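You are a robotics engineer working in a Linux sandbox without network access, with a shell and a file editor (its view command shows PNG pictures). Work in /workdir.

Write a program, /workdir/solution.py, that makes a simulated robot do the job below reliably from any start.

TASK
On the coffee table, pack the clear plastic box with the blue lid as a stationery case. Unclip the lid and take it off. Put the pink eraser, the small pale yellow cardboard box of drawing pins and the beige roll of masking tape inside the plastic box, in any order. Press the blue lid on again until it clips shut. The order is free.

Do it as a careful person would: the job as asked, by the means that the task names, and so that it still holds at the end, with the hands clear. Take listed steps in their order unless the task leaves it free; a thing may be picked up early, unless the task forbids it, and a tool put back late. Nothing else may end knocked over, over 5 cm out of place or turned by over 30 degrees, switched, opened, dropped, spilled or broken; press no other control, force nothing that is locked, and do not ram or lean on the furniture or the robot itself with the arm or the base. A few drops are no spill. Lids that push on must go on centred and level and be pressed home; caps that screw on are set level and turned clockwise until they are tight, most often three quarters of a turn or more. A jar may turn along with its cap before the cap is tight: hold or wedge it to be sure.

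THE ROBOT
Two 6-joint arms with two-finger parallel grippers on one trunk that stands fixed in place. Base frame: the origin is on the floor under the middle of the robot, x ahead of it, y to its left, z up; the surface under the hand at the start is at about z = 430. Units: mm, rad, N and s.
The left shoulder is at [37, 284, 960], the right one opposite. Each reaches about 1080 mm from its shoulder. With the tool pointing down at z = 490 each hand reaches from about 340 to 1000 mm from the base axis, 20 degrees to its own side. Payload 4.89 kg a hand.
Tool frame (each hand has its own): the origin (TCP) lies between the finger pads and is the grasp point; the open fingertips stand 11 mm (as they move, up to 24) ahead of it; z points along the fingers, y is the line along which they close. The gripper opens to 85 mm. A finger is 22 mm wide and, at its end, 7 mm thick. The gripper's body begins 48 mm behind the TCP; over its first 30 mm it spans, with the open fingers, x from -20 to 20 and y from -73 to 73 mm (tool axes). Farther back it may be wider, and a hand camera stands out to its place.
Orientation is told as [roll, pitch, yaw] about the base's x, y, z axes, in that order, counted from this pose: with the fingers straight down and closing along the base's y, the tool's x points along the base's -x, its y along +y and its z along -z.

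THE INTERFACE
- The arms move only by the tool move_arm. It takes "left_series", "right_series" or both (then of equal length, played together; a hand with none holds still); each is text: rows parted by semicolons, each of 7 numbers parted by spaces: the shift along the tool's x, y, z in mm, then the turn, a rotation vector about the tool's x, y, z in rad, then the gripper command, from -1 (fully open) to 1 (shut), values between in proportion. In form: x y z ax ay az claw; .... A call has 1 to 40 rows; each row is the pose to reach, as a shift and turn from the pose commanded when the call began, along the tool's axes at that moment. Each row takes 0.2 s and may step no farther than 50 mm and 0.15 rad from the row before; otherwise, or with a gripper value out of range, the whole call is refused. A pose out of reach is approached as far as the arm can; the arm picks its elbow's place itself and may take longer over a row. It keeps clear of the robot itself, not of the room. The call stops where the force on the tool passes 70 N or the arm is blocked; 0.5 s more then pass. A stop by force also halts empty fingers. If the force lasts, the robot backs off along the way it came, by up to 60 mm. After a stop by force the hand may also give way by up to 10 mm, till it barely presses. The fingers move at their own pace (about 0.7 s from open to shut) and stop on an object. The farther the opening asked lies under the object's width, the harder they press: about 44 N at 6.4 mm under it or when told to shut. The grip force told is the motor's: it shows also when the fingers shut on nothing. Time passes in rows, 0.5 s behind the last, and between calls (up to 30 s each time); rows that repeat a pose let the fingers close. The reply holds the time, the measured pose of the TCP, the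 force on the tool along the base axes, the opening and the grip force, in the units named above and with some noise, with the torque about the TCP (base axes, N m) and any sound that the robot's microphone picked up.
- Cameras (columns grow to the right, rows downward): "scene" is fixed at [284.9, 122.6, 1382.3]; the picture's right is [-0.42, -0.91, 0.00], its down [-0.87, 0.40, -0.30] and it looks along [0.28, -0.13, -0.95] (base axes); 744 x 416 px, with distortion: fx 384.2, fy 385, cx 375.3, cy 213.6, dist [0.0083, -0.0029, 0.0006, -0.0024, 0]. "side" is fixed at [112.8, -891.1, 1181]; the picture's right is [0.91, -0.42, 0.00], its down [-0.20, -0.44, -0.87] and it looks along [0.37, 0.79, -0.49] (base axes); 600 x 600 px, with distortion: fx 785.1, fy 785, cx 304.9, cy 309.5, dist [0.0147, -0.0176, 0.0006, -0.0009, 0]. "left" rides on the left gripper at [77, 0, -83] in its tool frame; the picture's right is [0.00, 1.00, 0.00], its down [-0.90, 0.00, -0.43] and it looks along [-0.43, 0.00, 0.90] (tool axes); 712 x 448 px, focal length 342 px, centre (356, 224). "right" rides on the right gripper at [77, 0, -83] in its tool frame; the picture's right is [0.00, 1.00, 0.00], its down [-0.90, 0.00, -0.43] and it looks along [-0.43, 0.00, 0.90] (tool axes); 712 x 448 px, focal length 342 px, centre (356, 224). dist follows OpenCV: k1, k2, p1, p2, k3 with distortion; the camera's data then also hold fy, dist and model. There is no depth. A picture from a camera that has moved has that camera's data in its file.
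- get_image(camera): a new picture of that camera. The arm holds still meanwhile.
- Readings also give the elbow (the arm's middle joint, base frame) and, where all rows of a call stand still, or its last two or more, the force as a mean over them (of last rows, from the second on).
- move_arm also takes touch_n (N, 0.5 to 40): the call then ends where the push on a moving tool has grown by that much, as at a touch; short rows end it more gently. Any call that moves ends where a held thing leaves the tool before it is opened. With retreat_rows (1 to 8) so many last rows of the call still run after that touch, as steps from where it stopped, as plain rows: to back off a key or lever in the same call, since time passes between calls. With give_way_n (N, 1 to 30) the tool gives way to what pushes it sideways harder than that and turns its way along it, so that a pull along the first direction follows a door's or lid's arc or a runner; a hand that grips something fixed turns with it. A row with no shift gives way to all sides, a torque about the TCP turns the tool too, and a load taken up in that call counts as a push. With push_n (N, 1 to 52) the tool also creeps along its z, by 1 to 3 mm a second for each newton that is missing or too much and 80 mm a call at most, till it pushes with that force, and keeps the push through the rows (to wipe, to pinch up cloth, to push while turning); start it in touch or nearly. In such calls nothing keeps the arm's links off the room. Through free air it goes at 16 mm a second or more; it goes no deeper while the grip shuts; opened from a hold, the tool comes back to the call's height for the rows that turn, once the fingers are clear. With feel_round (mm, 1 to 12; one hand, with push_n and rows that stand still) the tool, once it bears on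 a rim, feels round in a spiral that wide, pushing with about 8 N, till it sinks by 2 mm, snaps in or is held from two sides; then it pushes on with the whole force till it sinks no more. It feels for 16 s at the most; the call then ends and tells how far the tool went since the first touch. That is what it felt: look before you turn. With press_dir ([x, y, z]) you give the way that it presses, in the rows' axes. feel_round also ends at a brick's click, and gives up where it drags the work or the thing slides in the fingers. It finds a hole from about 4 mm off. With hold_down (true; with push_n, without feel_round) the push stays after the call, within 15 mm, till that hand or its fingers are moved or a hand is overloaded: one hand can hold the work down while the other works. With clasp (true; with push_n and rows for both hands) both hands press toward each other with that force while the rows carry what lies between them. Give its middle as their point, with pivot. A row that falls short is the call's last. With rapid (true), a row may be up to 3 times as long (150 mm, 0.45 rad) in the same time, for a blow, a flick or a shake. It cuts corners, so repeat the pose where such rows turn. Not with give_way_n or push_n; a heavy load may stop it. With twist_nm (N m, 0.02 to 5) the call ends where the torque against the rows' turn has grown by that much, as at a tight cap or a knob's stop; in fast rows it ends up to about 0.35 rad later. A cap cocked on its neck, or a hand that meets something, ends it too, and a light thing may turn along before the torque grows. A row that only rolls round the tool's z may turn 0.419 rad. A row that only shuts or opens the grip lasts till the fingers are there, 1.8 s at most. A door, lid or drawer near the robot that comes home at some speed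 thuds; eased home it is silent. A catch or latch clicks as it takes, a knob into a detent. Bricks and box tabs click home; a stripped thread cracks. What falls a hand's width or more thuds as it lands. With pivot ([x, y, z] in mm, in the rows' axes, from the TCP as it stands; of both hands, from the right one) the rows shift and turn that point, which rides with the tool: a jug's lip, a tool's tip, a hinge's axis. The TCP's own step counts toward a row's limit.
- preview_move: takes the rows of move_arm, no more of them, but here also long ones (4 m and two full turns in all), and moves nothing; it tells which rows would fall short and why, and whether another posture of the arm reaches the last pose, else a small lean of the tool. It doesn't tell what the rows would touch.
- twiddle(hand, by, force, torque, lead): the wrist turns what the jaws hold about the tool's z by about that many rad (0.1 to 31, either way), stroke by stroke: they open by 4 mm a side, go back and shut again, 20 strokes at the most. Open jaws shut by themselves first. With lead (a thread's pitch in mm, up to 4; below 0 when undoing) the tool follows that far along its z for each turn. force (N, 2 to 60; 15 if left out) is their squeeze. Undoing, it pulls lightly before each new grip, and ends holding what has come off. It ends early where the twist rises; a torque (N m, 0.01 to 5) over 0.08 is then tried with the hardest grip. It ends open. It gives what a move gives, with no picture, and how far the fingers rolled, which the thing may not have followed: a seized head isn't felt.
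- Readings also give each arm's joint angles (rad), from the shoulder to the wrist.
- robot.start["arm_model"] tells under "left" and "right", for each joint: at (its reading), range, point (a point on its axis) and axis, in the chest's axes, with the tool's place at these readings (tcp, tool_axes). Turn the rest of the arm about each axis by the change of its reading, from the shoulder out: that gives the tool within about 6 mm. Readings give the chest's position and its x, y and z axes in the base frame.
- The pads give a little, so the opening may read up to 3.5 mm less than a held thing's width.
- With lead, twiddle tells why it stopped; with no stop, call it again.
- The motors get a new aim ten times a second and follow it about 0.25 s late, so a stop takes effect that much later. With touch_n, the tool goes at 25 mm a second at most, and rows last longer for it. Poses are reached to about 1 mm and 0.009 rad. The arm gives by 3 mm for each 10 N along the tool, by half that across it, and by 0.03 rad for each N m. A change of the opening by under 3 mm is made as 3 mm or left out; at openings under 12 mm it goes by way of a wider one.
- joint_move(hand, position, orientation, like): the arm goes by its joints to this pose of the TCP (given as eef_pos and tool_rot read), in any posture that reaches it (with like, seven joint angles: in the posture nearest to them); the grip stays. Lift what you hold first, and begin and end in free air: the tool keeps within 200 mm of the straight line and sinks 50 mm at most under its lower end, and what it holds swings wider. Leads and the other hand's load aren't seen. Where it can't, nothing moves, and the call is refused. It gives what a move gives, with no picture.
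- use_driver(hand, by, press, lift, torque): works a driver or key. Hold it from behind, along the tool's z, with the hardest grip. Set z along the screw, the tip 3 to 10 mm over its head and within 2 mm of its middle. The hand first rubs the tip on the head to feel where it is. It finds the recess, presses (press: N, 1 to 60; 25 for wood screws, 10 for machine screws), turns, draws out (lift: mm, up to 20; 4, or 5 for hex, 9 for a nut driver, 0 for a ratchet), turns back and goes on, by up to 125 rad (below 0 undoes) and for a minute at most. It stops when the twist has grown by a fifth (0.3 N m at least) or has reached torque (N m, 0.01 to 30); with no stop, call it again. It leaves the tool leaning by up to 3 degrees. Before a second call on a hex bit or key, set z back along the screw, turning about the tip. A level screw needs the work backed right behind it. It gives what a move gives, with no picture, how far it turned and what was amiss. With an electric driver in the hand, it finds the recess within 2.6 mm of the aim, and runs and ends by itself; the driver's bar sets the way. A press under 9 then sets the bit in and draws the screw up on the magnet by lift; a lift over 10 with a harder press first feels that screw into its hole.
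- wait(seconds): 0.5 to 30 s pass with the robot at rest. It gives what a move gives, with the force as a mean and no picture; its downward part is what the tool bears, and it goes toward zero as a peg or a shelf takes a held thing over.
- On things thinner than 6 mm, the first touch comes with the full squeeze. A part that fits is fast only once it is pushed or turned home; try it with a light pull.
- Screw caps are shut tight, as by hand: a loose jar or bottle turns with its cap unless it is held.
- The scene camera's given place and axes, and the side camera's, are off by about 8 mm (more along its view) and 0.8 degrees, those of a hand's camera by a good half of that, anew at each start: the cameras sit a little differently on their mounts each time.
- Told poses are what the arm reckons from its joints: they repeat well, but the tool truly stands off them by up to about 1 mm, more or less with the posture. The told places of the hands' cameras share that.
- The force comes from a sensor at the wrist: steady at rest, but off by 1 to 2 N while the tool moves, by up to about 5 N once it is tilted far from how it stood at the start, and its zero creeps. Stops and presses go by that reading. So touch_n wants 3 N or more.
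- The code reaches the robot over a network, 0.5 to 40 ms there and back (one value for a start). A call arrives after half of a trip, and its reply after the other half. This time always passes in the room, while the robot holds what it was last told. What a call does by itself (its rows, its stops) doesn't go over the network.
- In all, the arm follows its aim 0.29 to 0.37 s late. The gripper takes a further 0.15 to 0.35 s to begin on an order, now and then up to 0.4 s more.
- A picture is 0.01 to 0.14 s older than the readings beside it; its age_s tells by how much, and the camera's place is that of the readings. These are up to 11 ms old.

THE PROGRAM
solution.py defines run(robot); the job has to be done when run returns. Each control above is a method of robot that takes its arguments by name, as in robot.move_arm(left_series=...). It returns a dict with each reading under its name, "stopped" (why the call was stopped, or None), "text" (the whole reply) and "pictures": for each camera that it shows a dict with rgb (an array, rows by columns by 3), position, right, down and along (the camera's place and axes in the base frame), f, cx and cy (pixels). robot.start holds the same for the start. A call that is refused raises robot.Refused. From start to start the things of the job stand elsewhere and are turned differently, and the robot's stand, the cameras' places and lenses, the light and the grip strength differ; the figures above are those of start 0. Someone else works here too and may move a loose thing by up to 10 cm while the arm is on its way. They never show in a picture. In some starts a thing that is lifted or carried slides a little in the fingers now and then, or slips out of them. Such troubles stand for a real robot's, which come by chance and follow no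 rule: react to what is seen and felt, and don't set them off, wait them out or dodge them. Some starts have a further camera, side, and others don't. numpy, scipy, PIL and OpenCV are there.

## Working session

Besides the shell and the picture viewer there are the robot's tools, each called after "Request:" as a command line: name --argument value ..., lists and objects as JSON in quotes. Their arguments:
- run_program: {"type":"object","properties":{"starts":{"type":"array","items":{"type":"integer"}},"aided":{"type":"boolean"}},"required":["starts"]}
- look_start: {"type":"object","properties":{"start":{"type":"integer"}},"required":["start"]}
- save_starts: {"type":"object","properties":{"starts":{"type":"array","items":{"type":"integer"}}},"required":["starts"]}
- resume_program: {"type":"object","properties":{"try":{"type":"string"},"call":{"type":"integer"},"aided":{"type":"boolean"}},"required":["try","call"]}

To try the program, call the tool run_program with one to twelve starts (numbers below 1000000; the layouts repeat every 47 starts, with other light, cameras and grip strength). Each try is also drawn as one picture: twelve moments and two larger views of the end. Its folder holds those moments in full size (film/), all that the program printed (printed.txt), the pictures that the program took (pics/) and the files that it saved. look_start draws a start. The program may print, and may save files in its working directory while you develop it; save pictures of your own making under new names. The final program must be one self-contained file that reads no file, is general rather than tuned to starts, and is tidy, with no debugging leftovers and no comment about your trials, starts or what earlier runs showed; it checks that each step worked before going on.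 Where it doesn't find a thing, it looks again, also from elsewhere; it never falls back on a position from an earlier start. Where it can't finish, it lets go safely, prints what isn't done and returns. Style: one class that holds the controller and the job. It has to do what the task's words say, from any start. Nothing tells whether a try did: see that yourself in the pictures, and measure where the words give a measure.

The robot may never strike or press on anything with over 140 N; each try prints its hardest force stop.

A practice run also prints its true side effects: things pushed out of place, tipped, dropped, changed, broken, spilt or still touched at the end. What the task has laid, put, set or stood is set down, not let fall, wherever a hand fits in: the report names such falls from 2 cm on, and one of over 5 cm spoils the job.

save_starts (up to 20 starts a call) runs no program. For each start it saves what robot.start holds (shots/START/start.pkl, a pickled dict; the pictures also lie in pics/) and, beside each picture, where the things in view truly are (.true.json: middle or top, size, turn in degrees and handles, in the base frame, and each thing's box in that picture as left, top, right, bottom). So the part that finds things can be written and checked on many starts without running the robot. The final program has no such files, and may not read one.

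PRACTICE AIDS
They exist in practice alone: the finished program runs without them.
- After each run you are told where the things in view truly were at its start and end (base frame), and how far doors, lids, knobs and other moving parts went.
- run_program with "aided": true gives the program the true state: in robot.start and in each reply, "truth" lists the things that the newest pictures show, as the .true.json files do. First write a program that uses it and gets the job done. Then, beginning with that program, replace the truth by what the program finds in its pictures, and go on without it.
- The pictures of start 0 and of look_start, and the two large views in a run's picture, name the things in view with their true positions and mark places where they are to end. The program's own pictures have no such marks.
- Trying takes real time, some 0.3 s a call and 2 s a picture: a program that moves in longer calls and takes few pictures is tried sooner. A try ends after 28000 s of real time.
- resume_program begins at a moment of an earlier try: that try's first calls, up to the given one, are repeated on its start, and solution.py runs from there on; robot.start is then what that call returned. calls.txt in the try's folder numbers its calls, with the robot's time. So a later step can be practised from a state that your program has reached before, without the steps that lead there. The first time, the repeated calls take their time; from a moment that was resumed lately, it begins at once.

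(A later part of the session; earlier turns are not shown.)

```bash
cd /workdir && cat src/c_move.py src/d_see.py
```

```text
    # ------------------------------------------------------------------ motion

    def tool(self, hand):
        """The measured pose of the TCP."""
        turn = Rotation.from_euler("xyz", self.reading[hand + "_tool_rot"]).as_rotvec()
        return self.pose(self.reading[hand + "_eef_pos"], turn) @ np.diag([-1.0, 1.0, -1.0, 1.0])

    def force(self, hand):
        return np.array(self.reading[hand + "_wrist_force"], float)

    def gap(self, hand):
        return self.reading[hand + "_finger_gap"]

    def note(self, reply):
        """Keeps the readings; the lid's clips are heard when they let go and when they take."""
        self.reading = reply
        for line in reply["text"].splitlines():
            if line.startswith("heard") and ("pop" in line or "snap" in line):
                self.clipped = line.rfind("snap") > line.rfind("pop")

    def play(self, hand, poses, opening=None, loaded=False, **options):
        """Sends the poses as rows; False where the arm was stopped on the way.

        With loaded, the tool is expected to stand off its aim because it pushes or pulls.
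        """
        if opening is not None:
            self.opening[hand] = float(np.clip(opening, 0, OPEN))
        claw = 1 - 2 * self.opening[hand] / OPEN
        poses = list(poses)
        while poses:
            origin = self.aim[hand]
            batch = list(itertools.takewhile(lambda pose: self.apart(origin, pose)[1] < 2.0, poses[:40]))
            poses = poses[len(batch):]
            rows = []
            for pose in batch:
                step = np.linalg.inv(origin) @ pose
                row = (*step[:3, 3], *Rotation.from_matrix(step[:3, :3]).as_rotvec(), claw)
                rows.append(" ".join(f"{value:.4f}" for value in row))
            self.note(self.robot.move_arm(**{hand + "_series": "; ".join(rows)}, **options))
            distance, angle = self.apart(self.tool(hand), batch[-1])
            astray = not loaded and (distance > 2.0 or angle > 0.02)
            self.aim[hand] = self.tool(hand) if self.reading["stopped"] or astray else batch[-1]
            if self.reading["stopped"] or (astray and (distance > 30 or angle > 0.12)):
                return False
        return True

    def straight(self, start, goal, step):
        """Poses on the straight way from start to goal."""
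        distance, angle = self.apart(start, goal)
        count = max(1, int(np.ceil(max(distance / step, angle / min(0.13, step / 150)))))
        turn = Rotation.from_matrix(goal[:3, :3] @ start[:3, :3].T).as_rotvec()
        poses = []
        for share in np.linspace(0, 1, count + 1)[1:]:
            pose = self.pose(turn=turn * share) @ start
            pose[:3, 3] = start[:3, 3] + share * (goal[:3, 3] - start[:3, 3])
            poses.append(pose)
        return poses

    def line(self, hand, *goals, step=30.0, **options):
        poses = [self.aim[hand]]
        for goal in goals:
            poses += self.straight(poses[-1], goal, step)
        return self.play(hand, poses[1:], **options)

    def guarded(self, hand, goal, touch=4.0, step=5.0):
        """Moves slowly till the goal or a touch; returns the distance that is left."""
        self.line(hand, goal, step=step, touch_n=touch)
        return self.apart(self.tool(hand), goal)[0] if self.reading["stopped"] else 0.0

    def sweep(self, hand, start, goal, step):
        """Poses from start to goal that turn the last joint the way round that it can go."""
        rolls = self.roll(hand, start), self.roll(hand, goal)
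        tilt = np.arccos(np.clip(start[:3, 2] @ goal[:3, 2], -1, 1))
        count = max(1, int(max(self.apart(start, goal)[0] / step, abs(rolls[1] - rolls[0]) / 0.13, tilt / 0.1)))
        while True:
            poses = [start]
            for share in np.linspace(0, 1, count + 1)[1:]:
                position = start[:3, 3] + share * (goal[:3, 3] - start[:3, 3])
                z = start[:3, 2] + share * (goal[:3, 2] - start[:3, 2])
                z /= np.linalg.norm(z)
                x = -self.wrist(hand, position, z)[3]
                pose = self.pose(position)
                pose[:3, :3] = np.column_stack([x, np.cross(z, x), z])
                poses.append(pose @ self.pose(turn=UP * (rolls[0] + share * (rolls[1] - rolls[0]))))
            steps = np.array([self.apart(a, b) for a, b in zip(poses, poses[1:])])
            excess = max(steps[:, 0].max() / step, steps[:, 1].max() / 0.14)
            if excess <= 1:
                return poses[1:]
            count = max(count + 1, int(count * excess))

    def travel(self, hand, goal, opening=None, height=TRAVEL_HEIGHT):
        """Goes to the goal over the things on the table and round the flowers."""
        start = self.aim[hand]
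        step = 30.0 if self.load[hand] else 48.0
        first, last = (self.raised(pose, max(0.0, height - pose[2, 3])) for pose in (start, goal))
        if self.apart(start, goal)[0] < 40 and self.apart(start, goal)[1] < 0.5:
            first, last = start, goal
        rise = self.straight(start, first, step) if first[2, 3] > start[2, 3] + 1 else []
        sink = self.straight(last, goal, step) if last[2, 3] > goal[2, 3] + 1 else []
        if not rise:
            first = start
        if not sink:
            last = goal
        wanted = min(20.0, self.arm_room(hand, first) - 3, self.arm_room(hand, last) - 3)
        best, best_room = None, -np.inf
        for pull in (0, 60, 130, 220):
            stops = [first, last]
            if pull:
                away = np.append(np.array([300.0, 0.0]) - (first[:2, 3] + last[:2, 3]) / 2, 0)
                detour = self.pose(pull * away / np.linalg.norm(away))
                stops[1:1] = [pose for pose in (detour @ first, detour @ last) if self.links(hand, pose)]
            way = [pose for a, b in zip(stops, stops[1:]) for pose in self.sweep(hand, a, b, step)]
            room = self.room_along(hand, way)
            if best is None or room > best_room:
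                best, best_room = way, room
            if room >= wanted:
                break
        if not self.play(hand, rise + best + sink[:-1] + [goal], opening):
            raise StepFailed(f"the {hand} arm was stopped on its way")

    def park(self, hand):
        """Takes the hand out of the other's way."""
        if self.apart(self.aim[hand], self.rest[hand])[0] > 20:
            self.travel(hand, self.rest[hand])

    def take_turn(self, hand):
        if self.load[OTHER[hand]] is None:
            self.park(OTHER[hand])

    def set_jaws(self, hand, opening):
        self.play(hand, [self.aim[hand]] * 3, opening)

    # ------------------------------------------------------------------ pictures

    def view_of(self, camera, picture):
        """A picture as tints relative to the table's wood, with its camera; the fingers are blanked."""
        lens = np.array([[picture["f"], 0, picture["cx"] - 0.5],
                         [0, picture.get("fy", picture["f"]), picture["cy"] - 0.5], [0, 0, 1]])
        rgb = cv2.undistort(picture["rgb"], lens, np.array(picture.get("dist", np.zeros(5)), float))
        chroma = np.diff(np.log(cv2.GaussianBlur(np.float32(rgb), (0, 0), 0.7) + 8), axis=2)
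        wood = chroma[(chroma[..., 0] < -0.2) & (chroma[..., 1] < -0.45) & (rgb[..., 0] > 70)]
        tint = np.float32((chroma - (np.median(wood, axis=0) if len(wood) > 5000 else WOOD)) * (2, 1))
        told = self.pose(picture["position"])
        axes = np.column_stack([picture[axis] for axis in ("right", "down", "along")])
        told[:3, :3] = Rotation.from_matrix(axes).as_matrix()
        view = {"camera": camera, "told": told, "lens": lens, "tint": tint}
        if camera in HANDS:
            for side in (-1, 1):
                finger = self.finger(self.gap(camera)) * (1, side, 1)
                self.blank(view, self.apply(self.tool(camera), finger), 7 if self.mount[camera].any() else 20)
        return view

    def shoot(self, camera):
        """A new picture, taken once the arms have come to rest."""
        self.note(self.robot.wait(seconds=0.5))
        return self.view_of(camera, self.robot.get_image(camera=camera)["pictures"][camera])

    def camera_pose(self, view):
        mount = self.mount.get(view["camera"], np.zeros(6))
        return view["told"] @ self.pose(mount[:3], mount[3:])

    def project(self, view, points):
        local = self.apply(np.linalg.inv(self.camera_pose(view)), points) @ view["lens"].T
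        return local[..., :2] / np.maximum(local[..., 2:], 5.0)

    def blank(self, view, corners, margin):
        """Marks what lies behind a convex body as not seen."""
        hull = np.int32(cv2.convexHull(np.float32(self.project(view, corners))))
        mask = cv2.fillConvexPoly(np.zeros(view["tint"].shape[:2], np.uint8), hull, 1)
        view["tint"][cv2.polylines(mask, [hull], True, 1, 2 * margin) > 0] = np.nan

    @staticmethod
    def sample(view, pixels):
        return cv2.remap(view["tint"], np.float32(pixels), None, cv2.INTER_LINEAR, borderValue=(np.nan,) * 2)

    @staticmethod
    def unlikeness(tint, colour):
        """How far the tints lie from the colour, in its tolerances."""
        return np.linalg.norm(tint - colour[:2], axis=-1) / colour[2]

    def likeness(self, tint, colour):
        return np.exp(-self.unlikeness(tint, colour) ** 2)

    @staticmethod
    def grid(centre, reach, cell):
        """A level square of points round the centre."""
        steps = np.arange(-(reach // cell), reach // cell + 1) * cell
        return np.stack(np.broadcast_arrays(steps[None, :], steps[:, None], 0.0), axis=-1) + centre

    # ------------------------------------------------------------------ finding things

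    @staticmethod
    def ring(length, width, radius, z):
        """Points round a level rectangle with rounded corners."""
        angles = np.radians(np.add.outer([0, 90, 180, 270], np.linspace(0, 90, 9))).ravel()
        corners = np.repeat([(1, 1), (-1, 1), (-1, -1), (1, -1)], 9, axis=0) * (length / 2 - radius, width / 2 - radius)
        return np.column_stack([corners + radius * np.column_stack([np.cos(angles), np.sin(angles)]), np.full(36, z)])

    def shape(self, name, look):
        """The convex parts whose outlines make up the thing's edge in a picture."""
        length, width, height = look.size
        if name == LID:
            body = [self.ring(length - 2 * inset, width - 2 * inset, 30 - inset, -depth)
                    for inset, depth in ((4.5, 0), (1.3, 1.3), (0, 4.5), (0, 16.5))]
            return [np.vstack(body), self.ring(length, 52, 0.1, -height)]
        if name == BOX:
            return [np.vstack([self.ring(160.2, 89.6, 25.5, z) for z in (0, -4)]), self.ring(143.4, 72.2, 22.6, -57.6)]
        if name == TAPE and length != width:
            return [np.vstack([self.ring(length, length, length / 2, y)[:, [0, 2, 1]] - (0, 0, length / 2)
                               for y in (-width / 2, width / 2)])]
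        radius = length / 2 if name == TAPE else 0.5
        return [np.vstack([self.ring(length, width, radius, z) for z in ((0,) if look.top_only else (0, -height))])]

    def edges(self, view, name, look, place, reach):
        """Pairs points of the thing's outline with the edges of its colour nearby in the picture.

        Returns the points in the thing's frame, the edges' pixels and normals, and the share in view.
        """
        parts = self.shape(name, look)
        corners, part = np.vstack(parts), np.repeat(range(len(parts)), [len(points) for points in parts])
        pixels = self.project(view, self.apply(place, corners))
        a = cv2.convexHull(np.float32(pixels), returnPoints=False).ravel()
        b = np.roll(a, -1)
        way = np.append(0, np.cumsum(np.linalg.norm(corners[b] - corners[a], axis=1) * (part[a] == part[b])))
        index, share = np.divmod(np.interp((np.arange(SAMPLES) + 0.5) / SAMPLES * way[-1], way, range(len(way))), 1)
        a, b = a[index.astype(int)], b[index.astype(int)]
        points = corners[a] + share[:, None] * (corners[b] - corners[a])
        normals = (pixels[b] - pixels[a])[:, ::-1] * (1, -1)
        normals /= np.linalg.norm(normals, axis=1, keepdims=True) + 1e-9
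        pixels = self.project(view, self.apply(place, points))
        steps = np.arange(-round(reach) - 2, round(reach) + 3)
        unlike = self.unlikeness(self.sample(view, pixels[:, None] + steps[:, None] * normals[:, None]), look.colour)
        inner, outer = unlike[:, :-4], unlike[:, 4:]
        weight = np.exp(-inner ** 2) if look.top_only else (inner < 1.4) * (1 - np.exp(-outer ** 2))
        rise = np.nan_to_num(unlike[:, 2:] - unlike[:, :-2])
        strength = np.nan_to_num(rise[:, 1:-1] * weight)
        peak = strength.argmax(axis=1) + 1
        before, top, after = (rise[np.arange(SAMPLES), peak + shift] for shift in (-1, 0, 1))
        offset = steps[peak + 1] + np.clip((after - before) / np.maximum(4 * top - 2 * (before + after), 1e-6), -1, 1)
        seen = np.isfinite(unlike[:, len(steps) // 2 - 2:len(steps) // 2 + 3]).all(axis=1)
        found = seen & (strength.max(axis=1) > 0.17)
        return points[found], (pixels + offset[:, None] * normals)[found], normals[found], seen.mean()

    def misfit(self, view, place, edges):
        """How many pixels the outline's points lie off their edges."""
        points, pixels, normals, _ = edges
        return np.sum((self.project(view, self.apply(place, points)) - pixels) * normals, axis=1)

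    @staticmethod
    def solve(misfits, x, tolerance):
        """Least squares in which far-off edges count little; x counts in units of its slack."""
        def residuals(x):
            off = misfits(x) / tolerance
            return np.append(tolerance * np.sign(off) * np.sqrt(np.log1p(off ** 2)), x)
        return least_squares(residuals, x, max_nfev=8).x

    def fit(self, view, name, look, guess, slack, hidden, frame=None):
        """Fits the thing's outline to the picture; returns how well it fits, from 0 to 1, and the place.

        The slack tells how far the guess may be off along and about the axes of the frame, and
        hidden what share of the outline may be out of sight.
        """
        frame = self.pose(guess[:3, 3]) if frame is None else frame
        scale = view["lens"][0, 0] / np.linalg.norm(guess[:3, 3] - view["told"][:3, 3])
        local = np.linalg.inv(frame) @ guess

        def moved(x):
            return frame @ self.pose(x[:3] * slack[:3], x[3:] * slack[3:]) @ local

        x = np.zeros(6)
        for reach in np.array([0.6, 0.4, 0.2, 0.1, 0.0]) * slack[0] * scale + 3:
            edges = self.edges(view, name, look, moved(x), reach)
            if len(edges[0]) < SAMPLES / 6:
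                return 0.0, guess
            x = self.solve(lambda x: self.misfit(view, moved(x), edges), x, reach / 3)
        misfit = self.misfit(view, moved(x), edges)
        misfit -= np.clip(np.median(misfit), -1.0, 1.0)
        return np.sum(np.exp(-(misfit / (1.2 + 0.3 * scale)) ** 2)) / SAMPLES / max(edges[3], 1 - hidden), moved(x)

    def zones(self, name, look, yaw):
        """A level grid round a thing at the origin, and which of its points lie on the thing and round it."""
        length, width, _ = look.size
        points = self.grid((0, 0, 0), 0.7 * length + 12, self.cell(look))
        beside = self.beside(name, look.size, self.apply(self.flat(0, 0, 0, -yaw), points))
        inside = (beside < 0) & (beside > (-TAPE_WALL if length == width else -np.inf))
        return points, inside, ~inside & (beside < 12)

    @staticmethod
    def cell(look):
        return 2.0 + look.size[0] / 50

    def guesses(self, view, name, look, centre, reach):
        """Level places round the centre where a patch of the thing's colour and shape shows."""
        length, width, _ = look.size
        points = self.grid(centre, reach + length / 2, self.cell(look))
        colour = np.float32(np.nan_to_num(self.likeness(self.sample(view, self.project(view, points)), look.colour)))
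        yaws = [0.0] if length == width else np.radians(np.arange(0, 180, 12))
        scores = []
        for yaw in yaws:
            _, inside, around = self.zones(name, look, yaw)
            scores.append(cv2.filter2D(colour, -1, np.float32(inside / inside.sum() - around / around.sum())))
        best, found = np.max(scores, axis=0), []
        for _ in range(4):
            peak = np.unravel_index(best.argmax(), best.shape)
            if best[peak] > 0.1:
                found.append(self.flat(*points[peak], yaws[np.argmax([score[peak] for score in scores])]))
            best[np.linalg.norm(points - points[peak], axis=-1) < 0.8 * length] = 0
        return found

    def support_under(self, place):
        """The height of what a small thing rests on at that place."""
        for name, height in ((BOX, BOX_FLOOR), (LID, TABLE + SIZE[LID][2] - LID_RECESS)):
            if name in self.place and name not in self.lost and not self.clipped and name not in self.load.values():
                if self.beside(name, SIZE[name], self.apply(np.linalg.inv(self.place[name]), place[:3, 3])) < -8:
                    return height
        return TABLE

    def at_height(self, view, place, height):
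        """The level place at that height that lies on the same line of sight."""
        eye = self.camera_pose(view)[:3, 3]
        return self.flat(*eye + (place[:3, 3] - eye) * (height - eye[2]) / (place[2, 3] - eye[2]), self.yaw(place))

    def plausible(self, view, name, look, place, on_wood):
        """Whether the thing's colour fills its outline, and it lies off the tray with wood round it."""
        points, inside, around = self.zones(name, look, 0.0)
        tint = self.sample(view, self.project(view, self.apply(place, points)))
        inner, outer = (tint[zone & np.isfinite(tint[..., 0])] for zone in (inside, around))
        if not len(inner) or not len(outer) or self.likeness(inner, look.colour).mean() < 0.35:
            return False
        if self.tray is not None and np.linalg.norm(place[:2, 3] - self.tray) < TRAY_RADIUS - 15:
            return False
        return not on_wood or self.support_under(place) > TABLE or self.likeness(outer, WOODEN).mean() > 0.2

    def sightings(self, view, name, look, near):
        """Yields how well and where the picture shows the thing, for each likely spot."""
        eye = self.camera_pose(view)
        middle = eye[:3, 3] + eye[:3, 2] * (TABLE - eye[2, 3]) / min(eye[2, 2], -0.3)
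        centre, reach = (middle, min(700.0, 1.2 * (eye[2, 3] - TABLE))) if near is None else (near, 125.0)
        tops = [TABLE + look.size[2]]
        if name == LID:
            tops = [BOX_TOP + LID_OVER_BOX] + tops * (not self.clipped)
        guesses = [(guess, False) for top in tops
                   for guess in self.guesses(view, name, look, np.append(centre[:2], top), reach)]
        if near is not None and look is self.look[name] and name not in self.lost:
            guesses.append((self.place[name], True))
        for guess, known in guesses:
            if name in SMALL_THINGS:
                guess = self.at_height(view, guess, self.support_under(guess) + look.size[2])
            score, place = self.fit(view, name, look, guess, SLIDING, 0.55 if known else 0.15)
            if score > 0.2 and self.plausible(view, name, look, place, not known):
                yield score, place

    def calibrate(self, views):
        """Fits the hand cameras' seats and the lid's place to pictures of the lid from all round."""
        guess, look = self.place[LID], LOOKS[LID][0]

        def adopt(x):
            self.mount = dict(zip(HANDS, x[3:].reshape(2, 6) * MOUNT_SLACK))
            return guess @ self.flat(*x[:2] * SLIDING[:2], 0, x[2] * SLIDING[5])

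        def misfits(x):
            place = adopt(x)
            return np.concatenate([self.misfit(view, place, found) for view, found in zip(views, edges)])

        x = np.zeros(15)
        for reach in (30, 16, 8, 4, 3):
            edges = [self.edges(view, LID, look, adopt(x), reach) for view in views]
            x = self.solve(misfits, x, reach / 3)
        self.put(LID, adopt(x))
        if sum(np.sum(np.abs(self.misfit(view, adopt(x), found)) < 2) < 0.6 * SAMPLES * found[3]
               for view, found in zip(views, edges)) > 1:
            raise StepFailed("the pictures of the lid do not agree")
```

```bash
cd /workdir && cat src/e_look.py src/f_plan.py
```

```text
    # ------------------------------------------------------------------ looking

    def viewpoints(self, hand, target, distance):
        """Tool poses all round the target that show it in the free part of the hand's picture."""
        sight = np.array([77.0, 0.0, -83.0]) + distance * np.array([-np.sin(0.22), 0.0, np.cos(0.22)])
        poses = []
        for yaw in np.radians(np.arange(0, 360, 30)):
            for lean in (0.0, 0.2, 0.4):
                pose = self.downward(target, yaw) @ self.pose(turn=(0, -lean, 0)) @ self.pose(-sight)
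                if self.arm_room(hand, pose) > 30 and abs(self.roll(hand, pose)) < 2.8:
                    poses.append(pose)
                    break
        return poses

    def look_at(self, target, distance, hands=HANDS):
        """A picture of the target by the free hand that gets there most easily, or None."""
        options = [(self.apart(self.aim[hand], pose)[0] + 900 * (1 + pose[2, 2]) ** 0.5
                    + 40 * abs(self.roll(hand, pose) - self.roll(hand, self.aim[hand])), hand, pose)
                   for hand in hands for pose in self.viewpoints(hand, target, distance)]
        if not options:
            return None
        _, hand, pose = min(options, key=lambda option: option[0])
        self.take_turn(hand)
        self.travel(hand, pose, OPEN)
        return self.shoot(hand)

    def put(self, name, place):
        """Notes where a thing is; the box and its clipped lid go together."""
        self.place[name] = place
        self.lost.discard(name)
        if self.clipped and name in (BOX, LID):
            self.place[BOX] = self.flat(*place[:2, 3], BOX_TOP, self.yaw(place))
            self.place[LID] = self.raised(self.place[BOX], LID_OVER_BOX)
            self.lost -= {BOX, LID}

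    def spot(self, name, view, near=None):
        """Looks for the thing in the picture and notes its place."""
        place = self.locate(name, view, near)
        if place is None:
            return False
        heading = self.place[name][:3, 0] if name in self.place else np.array([1.0, 1.0, 0.0])
        if self.is_round(name):
            place = self.flat(*place[:3, 3], np.arctan2(heading[1], heading[0]))
        elif place[:3, 0] @ heading < 0:
            place = place @ self.flat(0, 0, 0, np.pi)
        self.put(name, place)
        return True

    def confirm(self, hand, name):
        """Takes a new picture and corrects the thing's place; fails where it is not there."""
        before = self.place[name]
        if not self.spot(name, self.shoot(hand), before[:3, 3]):
            self.lost.add(name)
            raise StepFailed(f"the {name} is no longer where it was")
        distance, angle = self.apart(before, self.place[name])
        if distance > 15.0 or angle > 0.2:
            raise StepFailed(f"the {name} has moved")

    def inspect(self, name):
        """Takes a close look at the thing from above."""
        if name in self.lost:
            self.search(name)
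        position = self.place[name][:3, 3]
        view = self.look_at(position, 230.0)
        if view is None or not self.spot(name, view, position):
            self.lost.add(name)
            raise StepFailed(f"the {name} is no longer where it was")

    def check_lid_in_hand(self, hand):
        self.shoot(hand)

    def lookouts(self):
        return self.apply(self.place[BOX], [(u, v, TABLE - BOX_TOP) for u, v in (
            (40, 190), (-130, -110), (-150, 200), (170, 100), (40, -150), (-170, -310), (0, 380))])

    def search(self, name):
        """Looks for a thing, first where it was last seen and then all round the box."""
        first = [np.append(self.place[name][:2, 3], TABLE)] if name in self.place else []
        for target in first + list(self.lookouts()):
            view = self.look_at(target, 360.0)
            if view is not None and self.spot(name, view):
                return
        raise StepFailed(f"the {name} is nowhere to be seen")

    def calibration_views(self, hand):
        poses = self.viewpoints(hand, self.place[LID][:3, 3], 215.0)
        chosen = poses if len(poses) < 4 else max(itertools.combinations(poses, 3), key=lambda three: min(
            self.apart(a, b)[1] for a, b in itertools.combinations(three, 2)))
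        chosen = sorted(chosen, key=lambda pose: self.roll(hand, pose))
        if self.roll(hand, self.aim[hand]) > 0:
            chosen.reverse()
        self.take_turn(hand)
        views = []
        for pose in chosen:
            self.travel(hand, pose, OPEN)
            views.append(self.shoot(hand))
        return views

    def survey(self):
        views = [self.view_of(camera, picture) for camera, picture in self.robot.start["pictures"].items()]
        self.tray = self.find_tray(views)
        for hand in HANDS:
            self.park(hand)
        views.append(self.shoot("scene"))
        any(self.spot(LID, view) for view in views)
        for hand in ("right", "left"):
            views += self.calibration_views(hand)
        for target in self.lookouts():
            view = self.look_at(target, 360.0)
            if view is not None:
                views.append(view)
        for name in (TAPE, ERASER, PINS):
            any(self.spot(name, view) for view in views[::-1])

    # ------------------------------------------------------------------ grasps and free places

    def rim_grasp(self, along=0.0, side=1, yaw=0.0):
        """The pinch on one of the lid's raised long rims, in the lid's frame."""
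        return self.downward((along, side * LID_RIM, self.fingertip(RIM_WIDTH) - LID_RECESS), yaw)

    def body_grasp(self):
        """The slanting grasp round the near end of the box, under the lid, in the box's frame."""
        tips = self.downward((-53.0, 0.0, 16.5 - SIZE[BOX][2])) @ self.pose(turn=(0, np.radians(52), 0))
        return self.backed(tips, self.fingertip(BOX_WAIST))

    def can_hold(self, box):
        pose = box @ self.body_grasp()
        return self.room_along("right", [pose, self.backed(pose, 80.0)]) > 15

    def reaches(self, hand, pose, lift=60.0):
        return self.room_along(hand, [pose, self.raised(pose, lift)]) > 15

    def lid_grasp(self):
        """A hand and a pinch that reach the lid both where it lies and on the box."""
        seat = self.raised(self.place[BOX], LID_OVER_BOX)
        for hand, yaw, side, flip in itertools.product(HANDS, (0.0, np.pi), (1, -1), (0.0, np.pi)):
            grasp, lid = self.rim_grasp(0.0, side, yaw), self.place[LID] @ self.flat(0, 0, 0, flip)
            poses = (self.backed(lid @ grasp, 110.0), lid @ grasp, seat @ grasp,
                     self.raised(seat, 30.0) @ self.pose((0, -LOOK_PAST * side, 0)) @ grasp)
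            if (all(self.reaches(hand, pose, 40.0) for pose in poses)
                    and self.gripper_room(lid @ grasp, PINCH_OPENING, [LID]) > 2):
                self.place[LID] = lid
                return hand, grasp
        raise StepFailed("no hand can take the lid")

    def hands_reaching_in(self, box):
        return sum(bool(self.ways_in(hand, PINS, self.downward((0, 0, 8)), box)) for hand in HANDS)

    def box_grade(self, box):
        """0 where the box cannot be worked on, else how many hands reach into it."""
        lid = self.raised(box, LID_OVER_BOX)
        pinched = all(self.reaches("left", lid @ self.rim_grasp(along)) for along in (-25, 20))
        return self.hands_reaching_in(box) if pinched and self.can_hold(box) else 0

    def in_box(self, place):
        return np.all(np.abs(self.apply(np.linalg.inv(self.place[BOX]), place[:3, 3])[:2]) < (75.0, 40.0))

    def in_the_way(self, place):
        """The small things that the box would meet or crowd when slid to the place."""
        way = np.vstack([self.apply(pose, self.outline(BOX)) for pose in self.straight(self.place[BOX], place, 20.0)])
        end = self.apply(place, self.outline(BOX))
        return [name for name in SMALL_THINGS if name not in (*self.packed, *self.lost)
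                and min(self.distance(name, self.place[name], way), self.distance(name, self.place[name], end) - 14) < 6]

    def work_place(self):
        """The nearest place for the box where the hands can work on it."""
        penalty = (1000.0, 20.0, 0.0)
        box = self.place[BOX]
        best = penalty[self.box_grade(box)], box
        shifts = itertools.product(range(-195, 61, 15), range(-120, 121, 15), np.radians([0, -10, 10, -20, 20]))
        for cost, dx, dy, turn in sorted((np.hypot(dx, dy) + 120 * abs(turn), dx, dy, turn) for dx, dy, turn in shifts):
            if cost >= best[0]:
                break
            place = self.pose((dx, dy, 0)) @ box @ self.flat(0, 0, 0, turn)
            footprint = self.apply(place, self.outline(BOX, 8.0))
            fixed = self.room_for(footprint, (*SMALL_THINGS, BOX, *([LID] if self.clipped else [])))
            if fixed > 10 and self.on_table(footprint) and self.slider(place):
                cost += penalty[self.box_grade(place)] + 60 * len(self.in_the_way(place))
                best = min(best, (cost, place), key=lambda entry: entry[0])
        if best[0] >= penalty[0]:
            raise StepFailed("the box stands where the hands cannot work on it")
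        return best[1]

    def slider(self, place):
        """The hand that can slide the box to the place, or None."""
        ends = self.place[BOX], place
        if all(self.can_hold(box) for box in ends):
            return "right"
        if self.clipped and all(self.reaches("left", self.raised(box, LID_OVER_BOX) @ self.rim_grasp()) for box in ends):
            return "left"
        return None

    def slot(self, name):
        """Where the thing is set down, lengthwise across the box, in the box's frame."""
        _, width, height = self.look[name].size
        along, lean = SLOT[name]
        foot = self.pose((along, 0, BOX_FLOOR - BOX_TOP + width / 2 * abs(np.sin(lean))), (0, lean, 0))
        return foot @ self.flat(0, 0, height, np.pi / 2)

    def ways_in(self, hand, name, grasp, box):
        """The grasp, turned so that the fingers close along the box, as far as the arm gets there."""
        square = np.pi / 2 - np.arctan2(grasp[1, 1], grasp[0, 1])
        turned = [self.flat(0, 0, 0, square + half) @ grasp for half in (0, np.pi)]
        slots = [box @ self.pose((shift, 0, 0)) @ self.slot(name) for shift in (-10, 10)]
        return [way for way in turned if all(self.reaches(hand, slot @ way, 125.0) for slot in slots)]

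    def grasps(self, name):
        """Ways to take a small thing, the best first: (hand, grasp, width, opening, fit for packing)."""
        length, width, height = self.look[name].size
        turns = [(turn, 0) for turn in range(0, 360, 30)] if self.is_round(name) else itertools.product(
            range(0, 360, 90), (0, 20, -20))
        found = []
        for (turn, skew), hand, lean in itertools.product(turns, HANDS, (0, 12, -12, 24, -24, 36, -36, 48, -48)):
            across = length if turn % 180 else width
            tilt = np.radians(lean)
            middle = self.downward((0, 0, -height / 2), np.radians(turn + skew)) @ self.pose(turn=(0, tilt, 0))
            ahead = (height / 2 - TIP_HEIGHT[name] - 11.0 * abs(np.sin(tilt))) / np.cos(tilt)
            grasp = self.backed(middle, self.fingertip(across) - ahead)
            pose = self.place[name] @ grasp
            arm = self.room_along(hand, [pose, self.backed(pose, 110), self.raised(pose, 90)])
            if arm < 5:
                continue
            opening = across + 16.0 + 0.4 * abs(skew)
            room = min(self.gripper_room(self.backed(pose, back), opening, [name]) for back in (0, 15, 35))
            if room < -2:
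                continue
            fit = (across == width and abs(lean) < 15 and not skew
                   and bool(self.ways_in(hand, name, grasp, self.place[BOX])))
            cost = (abs(lean) + 2 * abs(skew) + 30 * (not fit) + 8 * max(0, 8 - room) + 1.5 * max(0, 45 - arm)
                    + abs(self.roll(hand, pose)))
            found.append((cost, hand, grasp, across, opening - 2 * max(0.0, 1 - room), fit))
        return [entry[1:] for entry in sorted(found, key=lambda entry: entry[0])]

    def outline(self, name, margin=0.0):
        """A grid of points over the thing's footprint, in its frame."""
        length, width, height = self.look[name].size
        xs, ys = (np.linspace(-side / 2 - margin, side / 2 + margin, int(side / 12) + 2) for side in (length, width))
        return np.array([(x, y, -height) for x in xs for y in ys])

    def free_places(self, name, yaws):
        """Places on the bare table round the box, those that are near and have much room first."""
        box, found = self.place[BOX], []
        footprint, wider = self.outline(name), self.outline(name, 15.0)
        for u, v, yaw in itertools.product(range(-200, 201, 20), range(-220, 321, 20), yaws):
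            place = box @ self.flat(u, v, TABLE + self.look[name].size[2] - BOX_TOP, yaw)
            points = self.apply(place, footprint)
            room = min([self.room_for(points, [name])] + [self.distance(LID, zone, points) for zone in self.blocked])
            if room > 10 and self.on_table(self.apply(place, wider)):
                found.append((max(0.0, 55.0 - room) + 0.08 * np.hypot(u, v - 40) + 6.0 * abs(yaw), place))
        return [place for _, place in sorted(found, key=lambda entry: entry[0])]

    def place_for_load(self, hand):
        """A free place where the hand can set down what it holds, and whence it can be taken to the box."""
        name, grasp, now = self.load[hand], self.grasp[hand], self.roll(hand, self.aim[hand])
        turns = np.radians(np.arange(0, 360, 30 if self.is_round(name) else 180))
        fallback = None
        for place in self.free_places(name, [0.0] if self.is_round(name) else [0.0, np.pi / 2])[:150]:
            turned = [place @ self.flat(0, 0, 0, turn) for turn in turns]
            turned = [pose for pose in turned if self.reaches(hand, pose @ grasp, 130.0)
                      and self.gripper_room(pose @ grasp, self.width[hand] + 28.0) > 5]
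            if turned:
                self.place[name] = min(turned, key=lambda pose: abs(self.roll(hand, pose @ grasp) - now))
                if name == LID or any(fit for *_, fit in self.grasps(name)[:1]):
                    return self.place[name]
                fallback = self.place[name] if fallback is None else fallback
        if fallback is None:
            raise StepFailed(f"there is no free place for the {name}")
        return fallback
```

```bash
cd /workdir && cat src/g_job.py
```

```text
    # ------------------------------------------------------------------ handling

    def close_in(self, hand, name, grasp, opening, distances=(110.0, 45.0)):
        """Nears a grasp in stages and looks at the thing at each; returns the grasp's pose."""
        self.take_turn(hand)
        for distance in distances:
            self.travel(hand, self.backed(self.place[name] @ grasp, distance), opening)
            self.confirm(hand, name)
        return self.place[name] @ grasp

    def grip(self, hand, name, grasp, width, opening):
        """Closes the fingers to the opening and checks that they hold something of that width."""
        before = self.opening[hand]
        self.set_jaws(hand, opening)
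        self.load[hand], self.grasp[hand], self.width[hand] = name, grasp, width
        if not self.holds(hand):
            self.withdraw(hand, before if self.gap(hand) > 5.0 else opening)
            raise StepFailed(f"the fingers missed the {name}")

    def holds(self, hand):
        return self.reading[hand + "_gripper_force"] > 4 and abs(self.gap(hand) - self.width[hand]) < 4.5

    def check_hold(self, hand):
        if not self.holds(hand):
            raise StepFailed(f"the {self.load[hand]} slipped out of the fingers")

    def withdraw(self, hand, opening, distance=70.0):
        self.set_jaws(hand, opening)
        self.load[hand] = None
        self.line(hand, self.backed(self.tool(hand), distance), step=15.0)

    def carry(self, hand, place, clearance=CARRY_HEIGHT):
        """Brings the held thing, with its foot at the given height, to above the place."""
        goal = self.raised(place, clearance + self.look[self.load[hand]].size[2] - place[2, 3]) @ self.grasp[hand]
        self.travel(hand, goal, height=goal[2, 3])
        self.check_hold(hand)

    def set_down(self, hand, place):
        """Sets the held thing on the table."""
        name = self.load[hand]
        self.carry(hand, place)
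        if name == LID:
            self.check_lid_in_hand(hand)
        pose = place @ self.grasp[hand]
        early = (self.guarded(hand, self.raised(pose, 12.0), touch=5.0)
                 or self.guarded(hand, self.raised(pose, 1.0 if name == LID else -1.0), step=2.0) > 7.0)
        self.check_hold(hand)
        if early:
            self.blocked.append(place)
            raise StepFailed(f"something lies where the {name} was to be set down")
        self.put(name, place)
        self.withdraw(hand, self.width[hand] + 14.0)

    def pinch_lid(self, hand, grasp):
        """Feels for the lid's recess with one finger and pinches the rim.

        The fingertips come forward as they close; they must not rub on a loose lid, which would tip.
        """
        pose = self.close_in(hand, LID, grasp, PINCH_OPENING)
        self.line(hand, self.backed(pose, 9.0), step=12.0)
        if not 0 < self.guarded(hand, self.backed(pose, -5.0), touch=3.0, step=1.5) < 8.0:
            raise StepFailed("the lid's recess is not where it was seen")
        growth = self.fingertip(RIM_WIDTH) - self.fingertip(PINCH_OPENING)
        self.line(hand, self.backed(self.tool(hand), growth + (-0.2 if self.clipped else 0.9)), step=2.0)
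        self.grip(hand, LID, grasp, RIM_WIDTH, 0.0)

    def hold_box(self):
        """Takes the box round its body with the right hand."""
        grasp = self.body_grasp()
        if not self.can_hold(self.place[BOX]):
            raise StepFailed("the right hand does not reach round the box")
        self.take_turn("right")
        self.travel("right", self.backed(self.place[BOX] @ grasp, 80.0), OPEN)
        self.confirm("right", LID if self.clipped else BOX)
        pose = self.place[BOX] @ grasp
        self.line("right", self.backed(pose, 62.0), step=12.0)
        if self.guarded("right", pose, touch=6.0) > 6.0:
            raise StepFailed("the fingers met something on their way round the box")
        self.grip("right", BOX, grasp, BOX_WAIST, 0.0)

    def shift_box(self, place):
        """Slides the box to the place, after taking aside what lies in its way."""
        self.blocked = self.straight(self.place[BOX], place, 40.0)
        for name in self.in_the_way(place):
            hand, _ = self.pick(name)
            self.set_down(hand, self.place_for_load(hand))
        self.blocked = []
        hand = self.slider(place) or "left"
        if hand == "right":
            self.hold_box()
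        else:
            self.pinch_lid("left", self.rim_grasp())
        box, start = self.place[BOX], self.aim[hand]
        goal = place @ np.linalg.inv(box) @ start
        self.line(hand, self.raised(start, 1.5), self.raised(goal, 1.5), goal, step=8.0)
        reached = self.tool(hand) @ np.linalg.inv(start) @ box
        self.put(BOX, self.flat(*reached[:2, 3], BOX_TOP, self.yaw(reached)))
        self.shifted = self.place[BOX] @ np.linalg.inv(box) @ self.shifted
        self.check_hold(hand)
        self.withdraw(hand, self.width[hand] + 20.0, 80.0)

    def let_go(self):
        """Frees both hands after a step has failed: what they still carry is set down."""
        for hand in HANDS:
            name = self.load[hand]
            if name == BOX or (name == LID and self.clipped):
                self.withdraw(hand, self.width[hand] + 28.0, 90.0)
            elif name is not None and not self.holds(hand):
                self.place[name] = self.tool(hand) @ np.linalg.inv(self.grasp[hand])
                self.lost.add(name)
                self.withdraw(hand, self.width[hand] + 5.0)
            elif name is None and self.tool(hand)[2, 3] < TRAVEL_HEIGHT - 20:
                self.line(hand, self.backed(self.tool(hand), 80.0), step=15.0)
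        for hand in HANDS:
            if self.load[hand] is not None:
                self.take_turn(hand)
                self.set_down(hand, self.place_for_load(hand))

    def persist(self, step, *arguments):
        """Runs a step, and runs it again as long as it fails."""
        for _ in range(TRIES):
            try:
                self.let_go()
                return step(*arguments)
            except (StepFailed, self.robot.Refused) as failure:
                print(f"Trying again: {failure}.")
                reason = failure
        raise StepFailed(reason)

    # ------------------------------------------------------------------ the job

    def unclip(self):
        """Holds the box down and pulls the lid off; the lid stays in the left hand."""
        self.hold_box()
        self.pinch_lid("left", self.rim_grasp(-25.0))
        self.line("left", self.raised(self.aim["left"], 24.0), step=2.0, loaded=True)
        self.check_hold("left")
        if self.clipped:
            raise StepFailed("the lid did not come off")
        self.withdraw("right", OPEN, 120.0)
        self.park("right")

    def take_lid_off(self):
        self.inspect(LID)
        if self.clipped:
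            place = self.work_place()
            if place is not self.place[BOX]:
                self.shift_box(place)
                self.inspect(LID)
            self.unclip()
        elif self.room_for(self.apply(self.place[LID], self.outline(LID)), [LID]) > 5:
            return
        else:
            self.pinch_lid(*self.lid_grasp())
        hand = "left" if self.load["left"] else "right"
        self.set_down(hand, self.place_for_load(hand))
        self.take_lid_off()

    def pick(self, name):
        """Takes a small thing; returns the hand and whether the thing can go into the box so."""
        options = self.grasps(name)
        if not options:
            raise StepFailed(f"no hand can take the {name}")
        hand, grasp, across, opening, fit = options[0]
        pose = self.close_in(hand, name, grasp, opening)
        self.line(hand, self.backed(pose, 32.0), step=12.0)
        if self.guarded(hand, pose) > 3.0:
            raise StepFailed(f"the fingers met something beside the {name}")
        skew = (np.arctan2(grasp[1, 1], grasp[0, 1]) + np.pi / 4) % (np.pi / 2) - np.pi / 4
        self.grip(hand, name, self.flat(0, 0, 0, -skew) @ grasp, across, across - SQUEEZE)
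        return hand, fit

    def pack(self, name):
        for _ in range(3):
            for thing in (BOX, name):
                if thing in self.lost:
                    self.search(thing)
            if self.in_box(self.place[name]):
                self.packed.append(name)
                return
            if not self.hands_reaching_in(self.place[BOX]):
                self.inspect(BOX)
                self.shift_box(self.work_place())
            hand, fit = self.pick(name)
            if fit:
                self.put_in(hand)
                return
            self.set_down(hand, self.place_for_load(hand))
        raise StepFailed(f"the {name} cannot be held so that it goes into the box")

    def hover(self, hand, place, clearance=CARRY_HEIGHT):
        """Brings the held thing over a place in the box's frame, following the box if that has moved."""
        for _ in range(4):
            before = self.place[BOX]
            self.carry(hand, before @ place, clearance)
            if not self.spot(BOX, self.shoot(hand), before[:3, 3]):
                self.line(hand, self.raised(self.aim[hand] @ self.pose((50.0, 0, 0)), 130.0))
                if not self.spot(BOX, self.shoot(hand), before[:3, 3]):
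                    self.lost.add(BOX)
                    raise StepFailed("the box is no longer where it was")
            elif self.apart(before, self.place[BOX])[0] < 15:
                return
        raise StepFailed("the box does not stay in its place")

    def put_in(self, hand):
        """Sets the held thing on the box's floor."""
        name = self.load[hand]
        _, width, height = self.look[name].size
        slot, now = self.slot(name), self.roll(hand, self.aim[hand])
        ways = self.ways_in(hand, name, self.grasp[hand], self.place[BOX])
        self.grasp[hand] = min(ways, key=lambda way: abs(self.roll(hand, self.place[BOX] @ slot @ way) - now))
        self.hover(hand, slot)
        pose = self.place[BOX] @ slot @ self.grasp[hand]
        self.line(hand, self.raised(pose, BOX_TOP + 8.0 - BOX_FLOOR), step=8.0)
        left_over = self.guarded(hand, self.raised(pose, -1.0), step=4.0)
        self.check_hold(hand)
        if left_over > SIZE[BOX][2] - 12.0 - height:
            raise StepFailed(f"the {name} does not go into the box")
        self.packed.append(name)
        self.withdraw(hand, width + 5.0, 80.0)
        if name == TAPE and left_over < 6.0:
            self.push_to_end(hand)

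    def push_to_end(self, nearest):
        """Slides the tape to the near end of the box with the shut fingers, to make room for the rest."""
        box, width = self.place[BOX], self.look[TAPE].size[1]
        tips = BOX_FLOOR + 6.0 + self.fingertip(0) - BOX_TOP
        ways = [(hand, [box @ self.downward((along, 0, tips), yaw)
                        for along in (SLOT[TAPE][0] + width / 2 + 13.0, width + 9.0 - BOX_END)])
                for hand in HANDS for yaw in (np.pi / 2, -np.pi / 2)]
        ways = [way for way in ways if all(self.reaches(way[0], pose, 90.0) for pose in way[1])]
        if not ways:
            return
        hand, (start, end) = min(ways, key=lambda way: 10 * (way[0] != nearest) + self.apart(self.aim[way[0]], way[1][0])[1])
        self.take_turn(hand)
        self.travel(hand, self.raised(start, 80.0), 0.0)
        self.set_jaws(hand, 0.0)
        self.line(hand, self.raised(start, 30.0), step=12.0)
        if self.guarded(hand, start) < 4.0:
            self.guarded(hand, end, step=4.0)
            self.line(hand, self.pose(4.0 * box[:3, 0]) @ self.aim[hand], step=4.0)
        self.line(hand, self.raised(self.aim[hand], 90.0), step=15.0)

    def lay_lid_on(self):
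        """Hooks the lid over one end of the box, then over one side, and lets it down level."""
        hand, grasp = self.lid_grasp()
        self.pinch_lid(hand, grasp)
        side = np.sign(grasp[1, 3])
        self.hover(hand, self.flat(0, -LOOK_PAST * side, LID_OVER_BOX, 0), BOX_TOP + 12.0)
        self.check_lid_in_hand(hand)
        seat = self.raised(self.place[BOX], LID_OVER_BOX)
        self.carry(hand, seat, BOX_TOP + 12.0)

        def hinged(point, shift, turn):
            hinge = self.pose(np.add(point, shift), np.radians(turn)) @ self.pose(np.negative(point))
            return seat @ hinge @ self.grasp[hand]

        tab, skirt = (83.0, 0.0, -27.0), (0.0, 47.0 * side, -17.0)
        self.line(hand, hinged(tab, (4, 0, 28), (0, 6, 0)), step=8.0)
        if self.guarded(hand, hinged(tab, (4, 0, 14), (0, 6, 0)), step=2.0) > 2:
            raise StepFailed("the lid's tab does not pass the end of the box")
        self.line(hand, *(hinged(tab, (along, 0, 14), (0, 6, 0)) for along in (-5.5, -5.5, -4)), step=2.0)
        self.line(hand, hinged(skirt, (-4, 4.5 * side, 14), (-12 * side, 0, 0)), step=5.0)
        self.guarded(hand, hinged(skirt, (-4, 4.5 * side, 4), (-12 * side, 0, 0)), step=2.0)
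        self.line(hand, hinged(skirt, (-4, -4 * side, 4), (-12 * side, 0, 0)), step=2.0)
        self.line(hand, hinged(skirt, (-4, -4 * side, 3), (0, 0, 0)), step=5.0)
        self.check_hold(hand)
        self.place[LID] = seat @ self.pose((-4, -4 * side, 0))
        self.withdraw(hand, PINCH_OPENING)

    def press_lid(self):
        """Presses the middle of the lid with the shut fingers, harder step by step, till it snaps."""
        tips = (0, 0, self.fingertip(0) - LID_RECESS)
        hand, grasp = next((hand, self.downward(tips, yaw)) for hand in HANDS for yaw in (0.0, np.pi)
                           if self.reaches(hand, self.place[LID] @ self.downward(tips, yaw), 90.0))
        pose = self.close_in(hand, LID, grasp, 0.0, distances=(90.0,))
        self.line(hand, self.backed(pose, 20.0), step=15.0)
        self.guarded(hand, self.backed(pose, -5.0), touch=3.0, step=2.0)
        if abs(self.tool(hand)[2, 3] - tips[2] - BOX_TOP - LID_OVER_BOX - 1.0) < 4.0:
            for _ in range(12):
                if self.clipped or self.force(hand)[2] > MOST_PRESS:
                    break
                self.line(hand, self.backed(self.aim[hand], -2.0), step=1.0, loaded=True)
        self.line(hand, self.backed(self.aim[hand], 110.0), step=10.0)
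        if not self.clipped:
            raise StepFailed("the lid does not clip")

    def shut_box(self):
        if BOX in self.lost:
            self.search(BOX)
        self.inspect(LID)
        if not self.clipped:
            self.lay_lid_on()
            self.inspect(LID)
            lid = self.place[LID]
            if lid[2, 2] < np.cos(0.06) or abs(lid[2, 3] - BOX_TOP - LID_OVER_BOX) > 6.0:
                raise StepFailed("the lid does not sit level on the box")
            self.press_lid()

    def return_box(self):
        """Slides the box back if it was shifted far."""
        self.inspect(LID)
        home = np.linalg.inv(self.shifted) @ self.place[BOX]
        distance, angle = self.apart(home, self.place[BOX])
        if distance > 30.0 or angle > 0.3:
            way = [place for place in self.straight(self.place[BOX], home, 5.0) if self.slider(place)]
            if not way or self.apart(way[-1], home)[0] > 30.0:
                raise StepFailed("no hand reaches to slide the box back")
            self.shift_box(way[-1])

    def leave(self):
        """Puts down what a hand may still hold, right where it is, and takes both hands away."""
        for hand in HANDS:
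            if self.load[hand] is not None:
                self.guarded(hand, self.raised(self.aim[hand], TABLE + 25.0 - self.aim[hand][2, 3]))
                self.withdraw(hand, self.width[hand] + 14.0)
        for hand in HANDS * 2:
            with contextlib.suppress(StepFailed):
                self.park(hand)

    def run(self):
        steps = [("find the things", self.survey), ("take the lid off", self.take_lid_off),
                 *((f"pack the {name}", self.pack, name) for name in SMALL_THINGS),
                 ("clip the lid on", self.shut_box), ("put the box back", self.return_box)]
        try:
            while steps:
                self.persist(*steps[0][1:])
                steps.pop(0)
        except StepFailed as failure:
            print(f"Giving up: {failure}. Not done: {', '.join(step[0] for step in steps)}.")
            with contextlib.suppress(StepFailed):
                self.let_go()
        self.leave()
```

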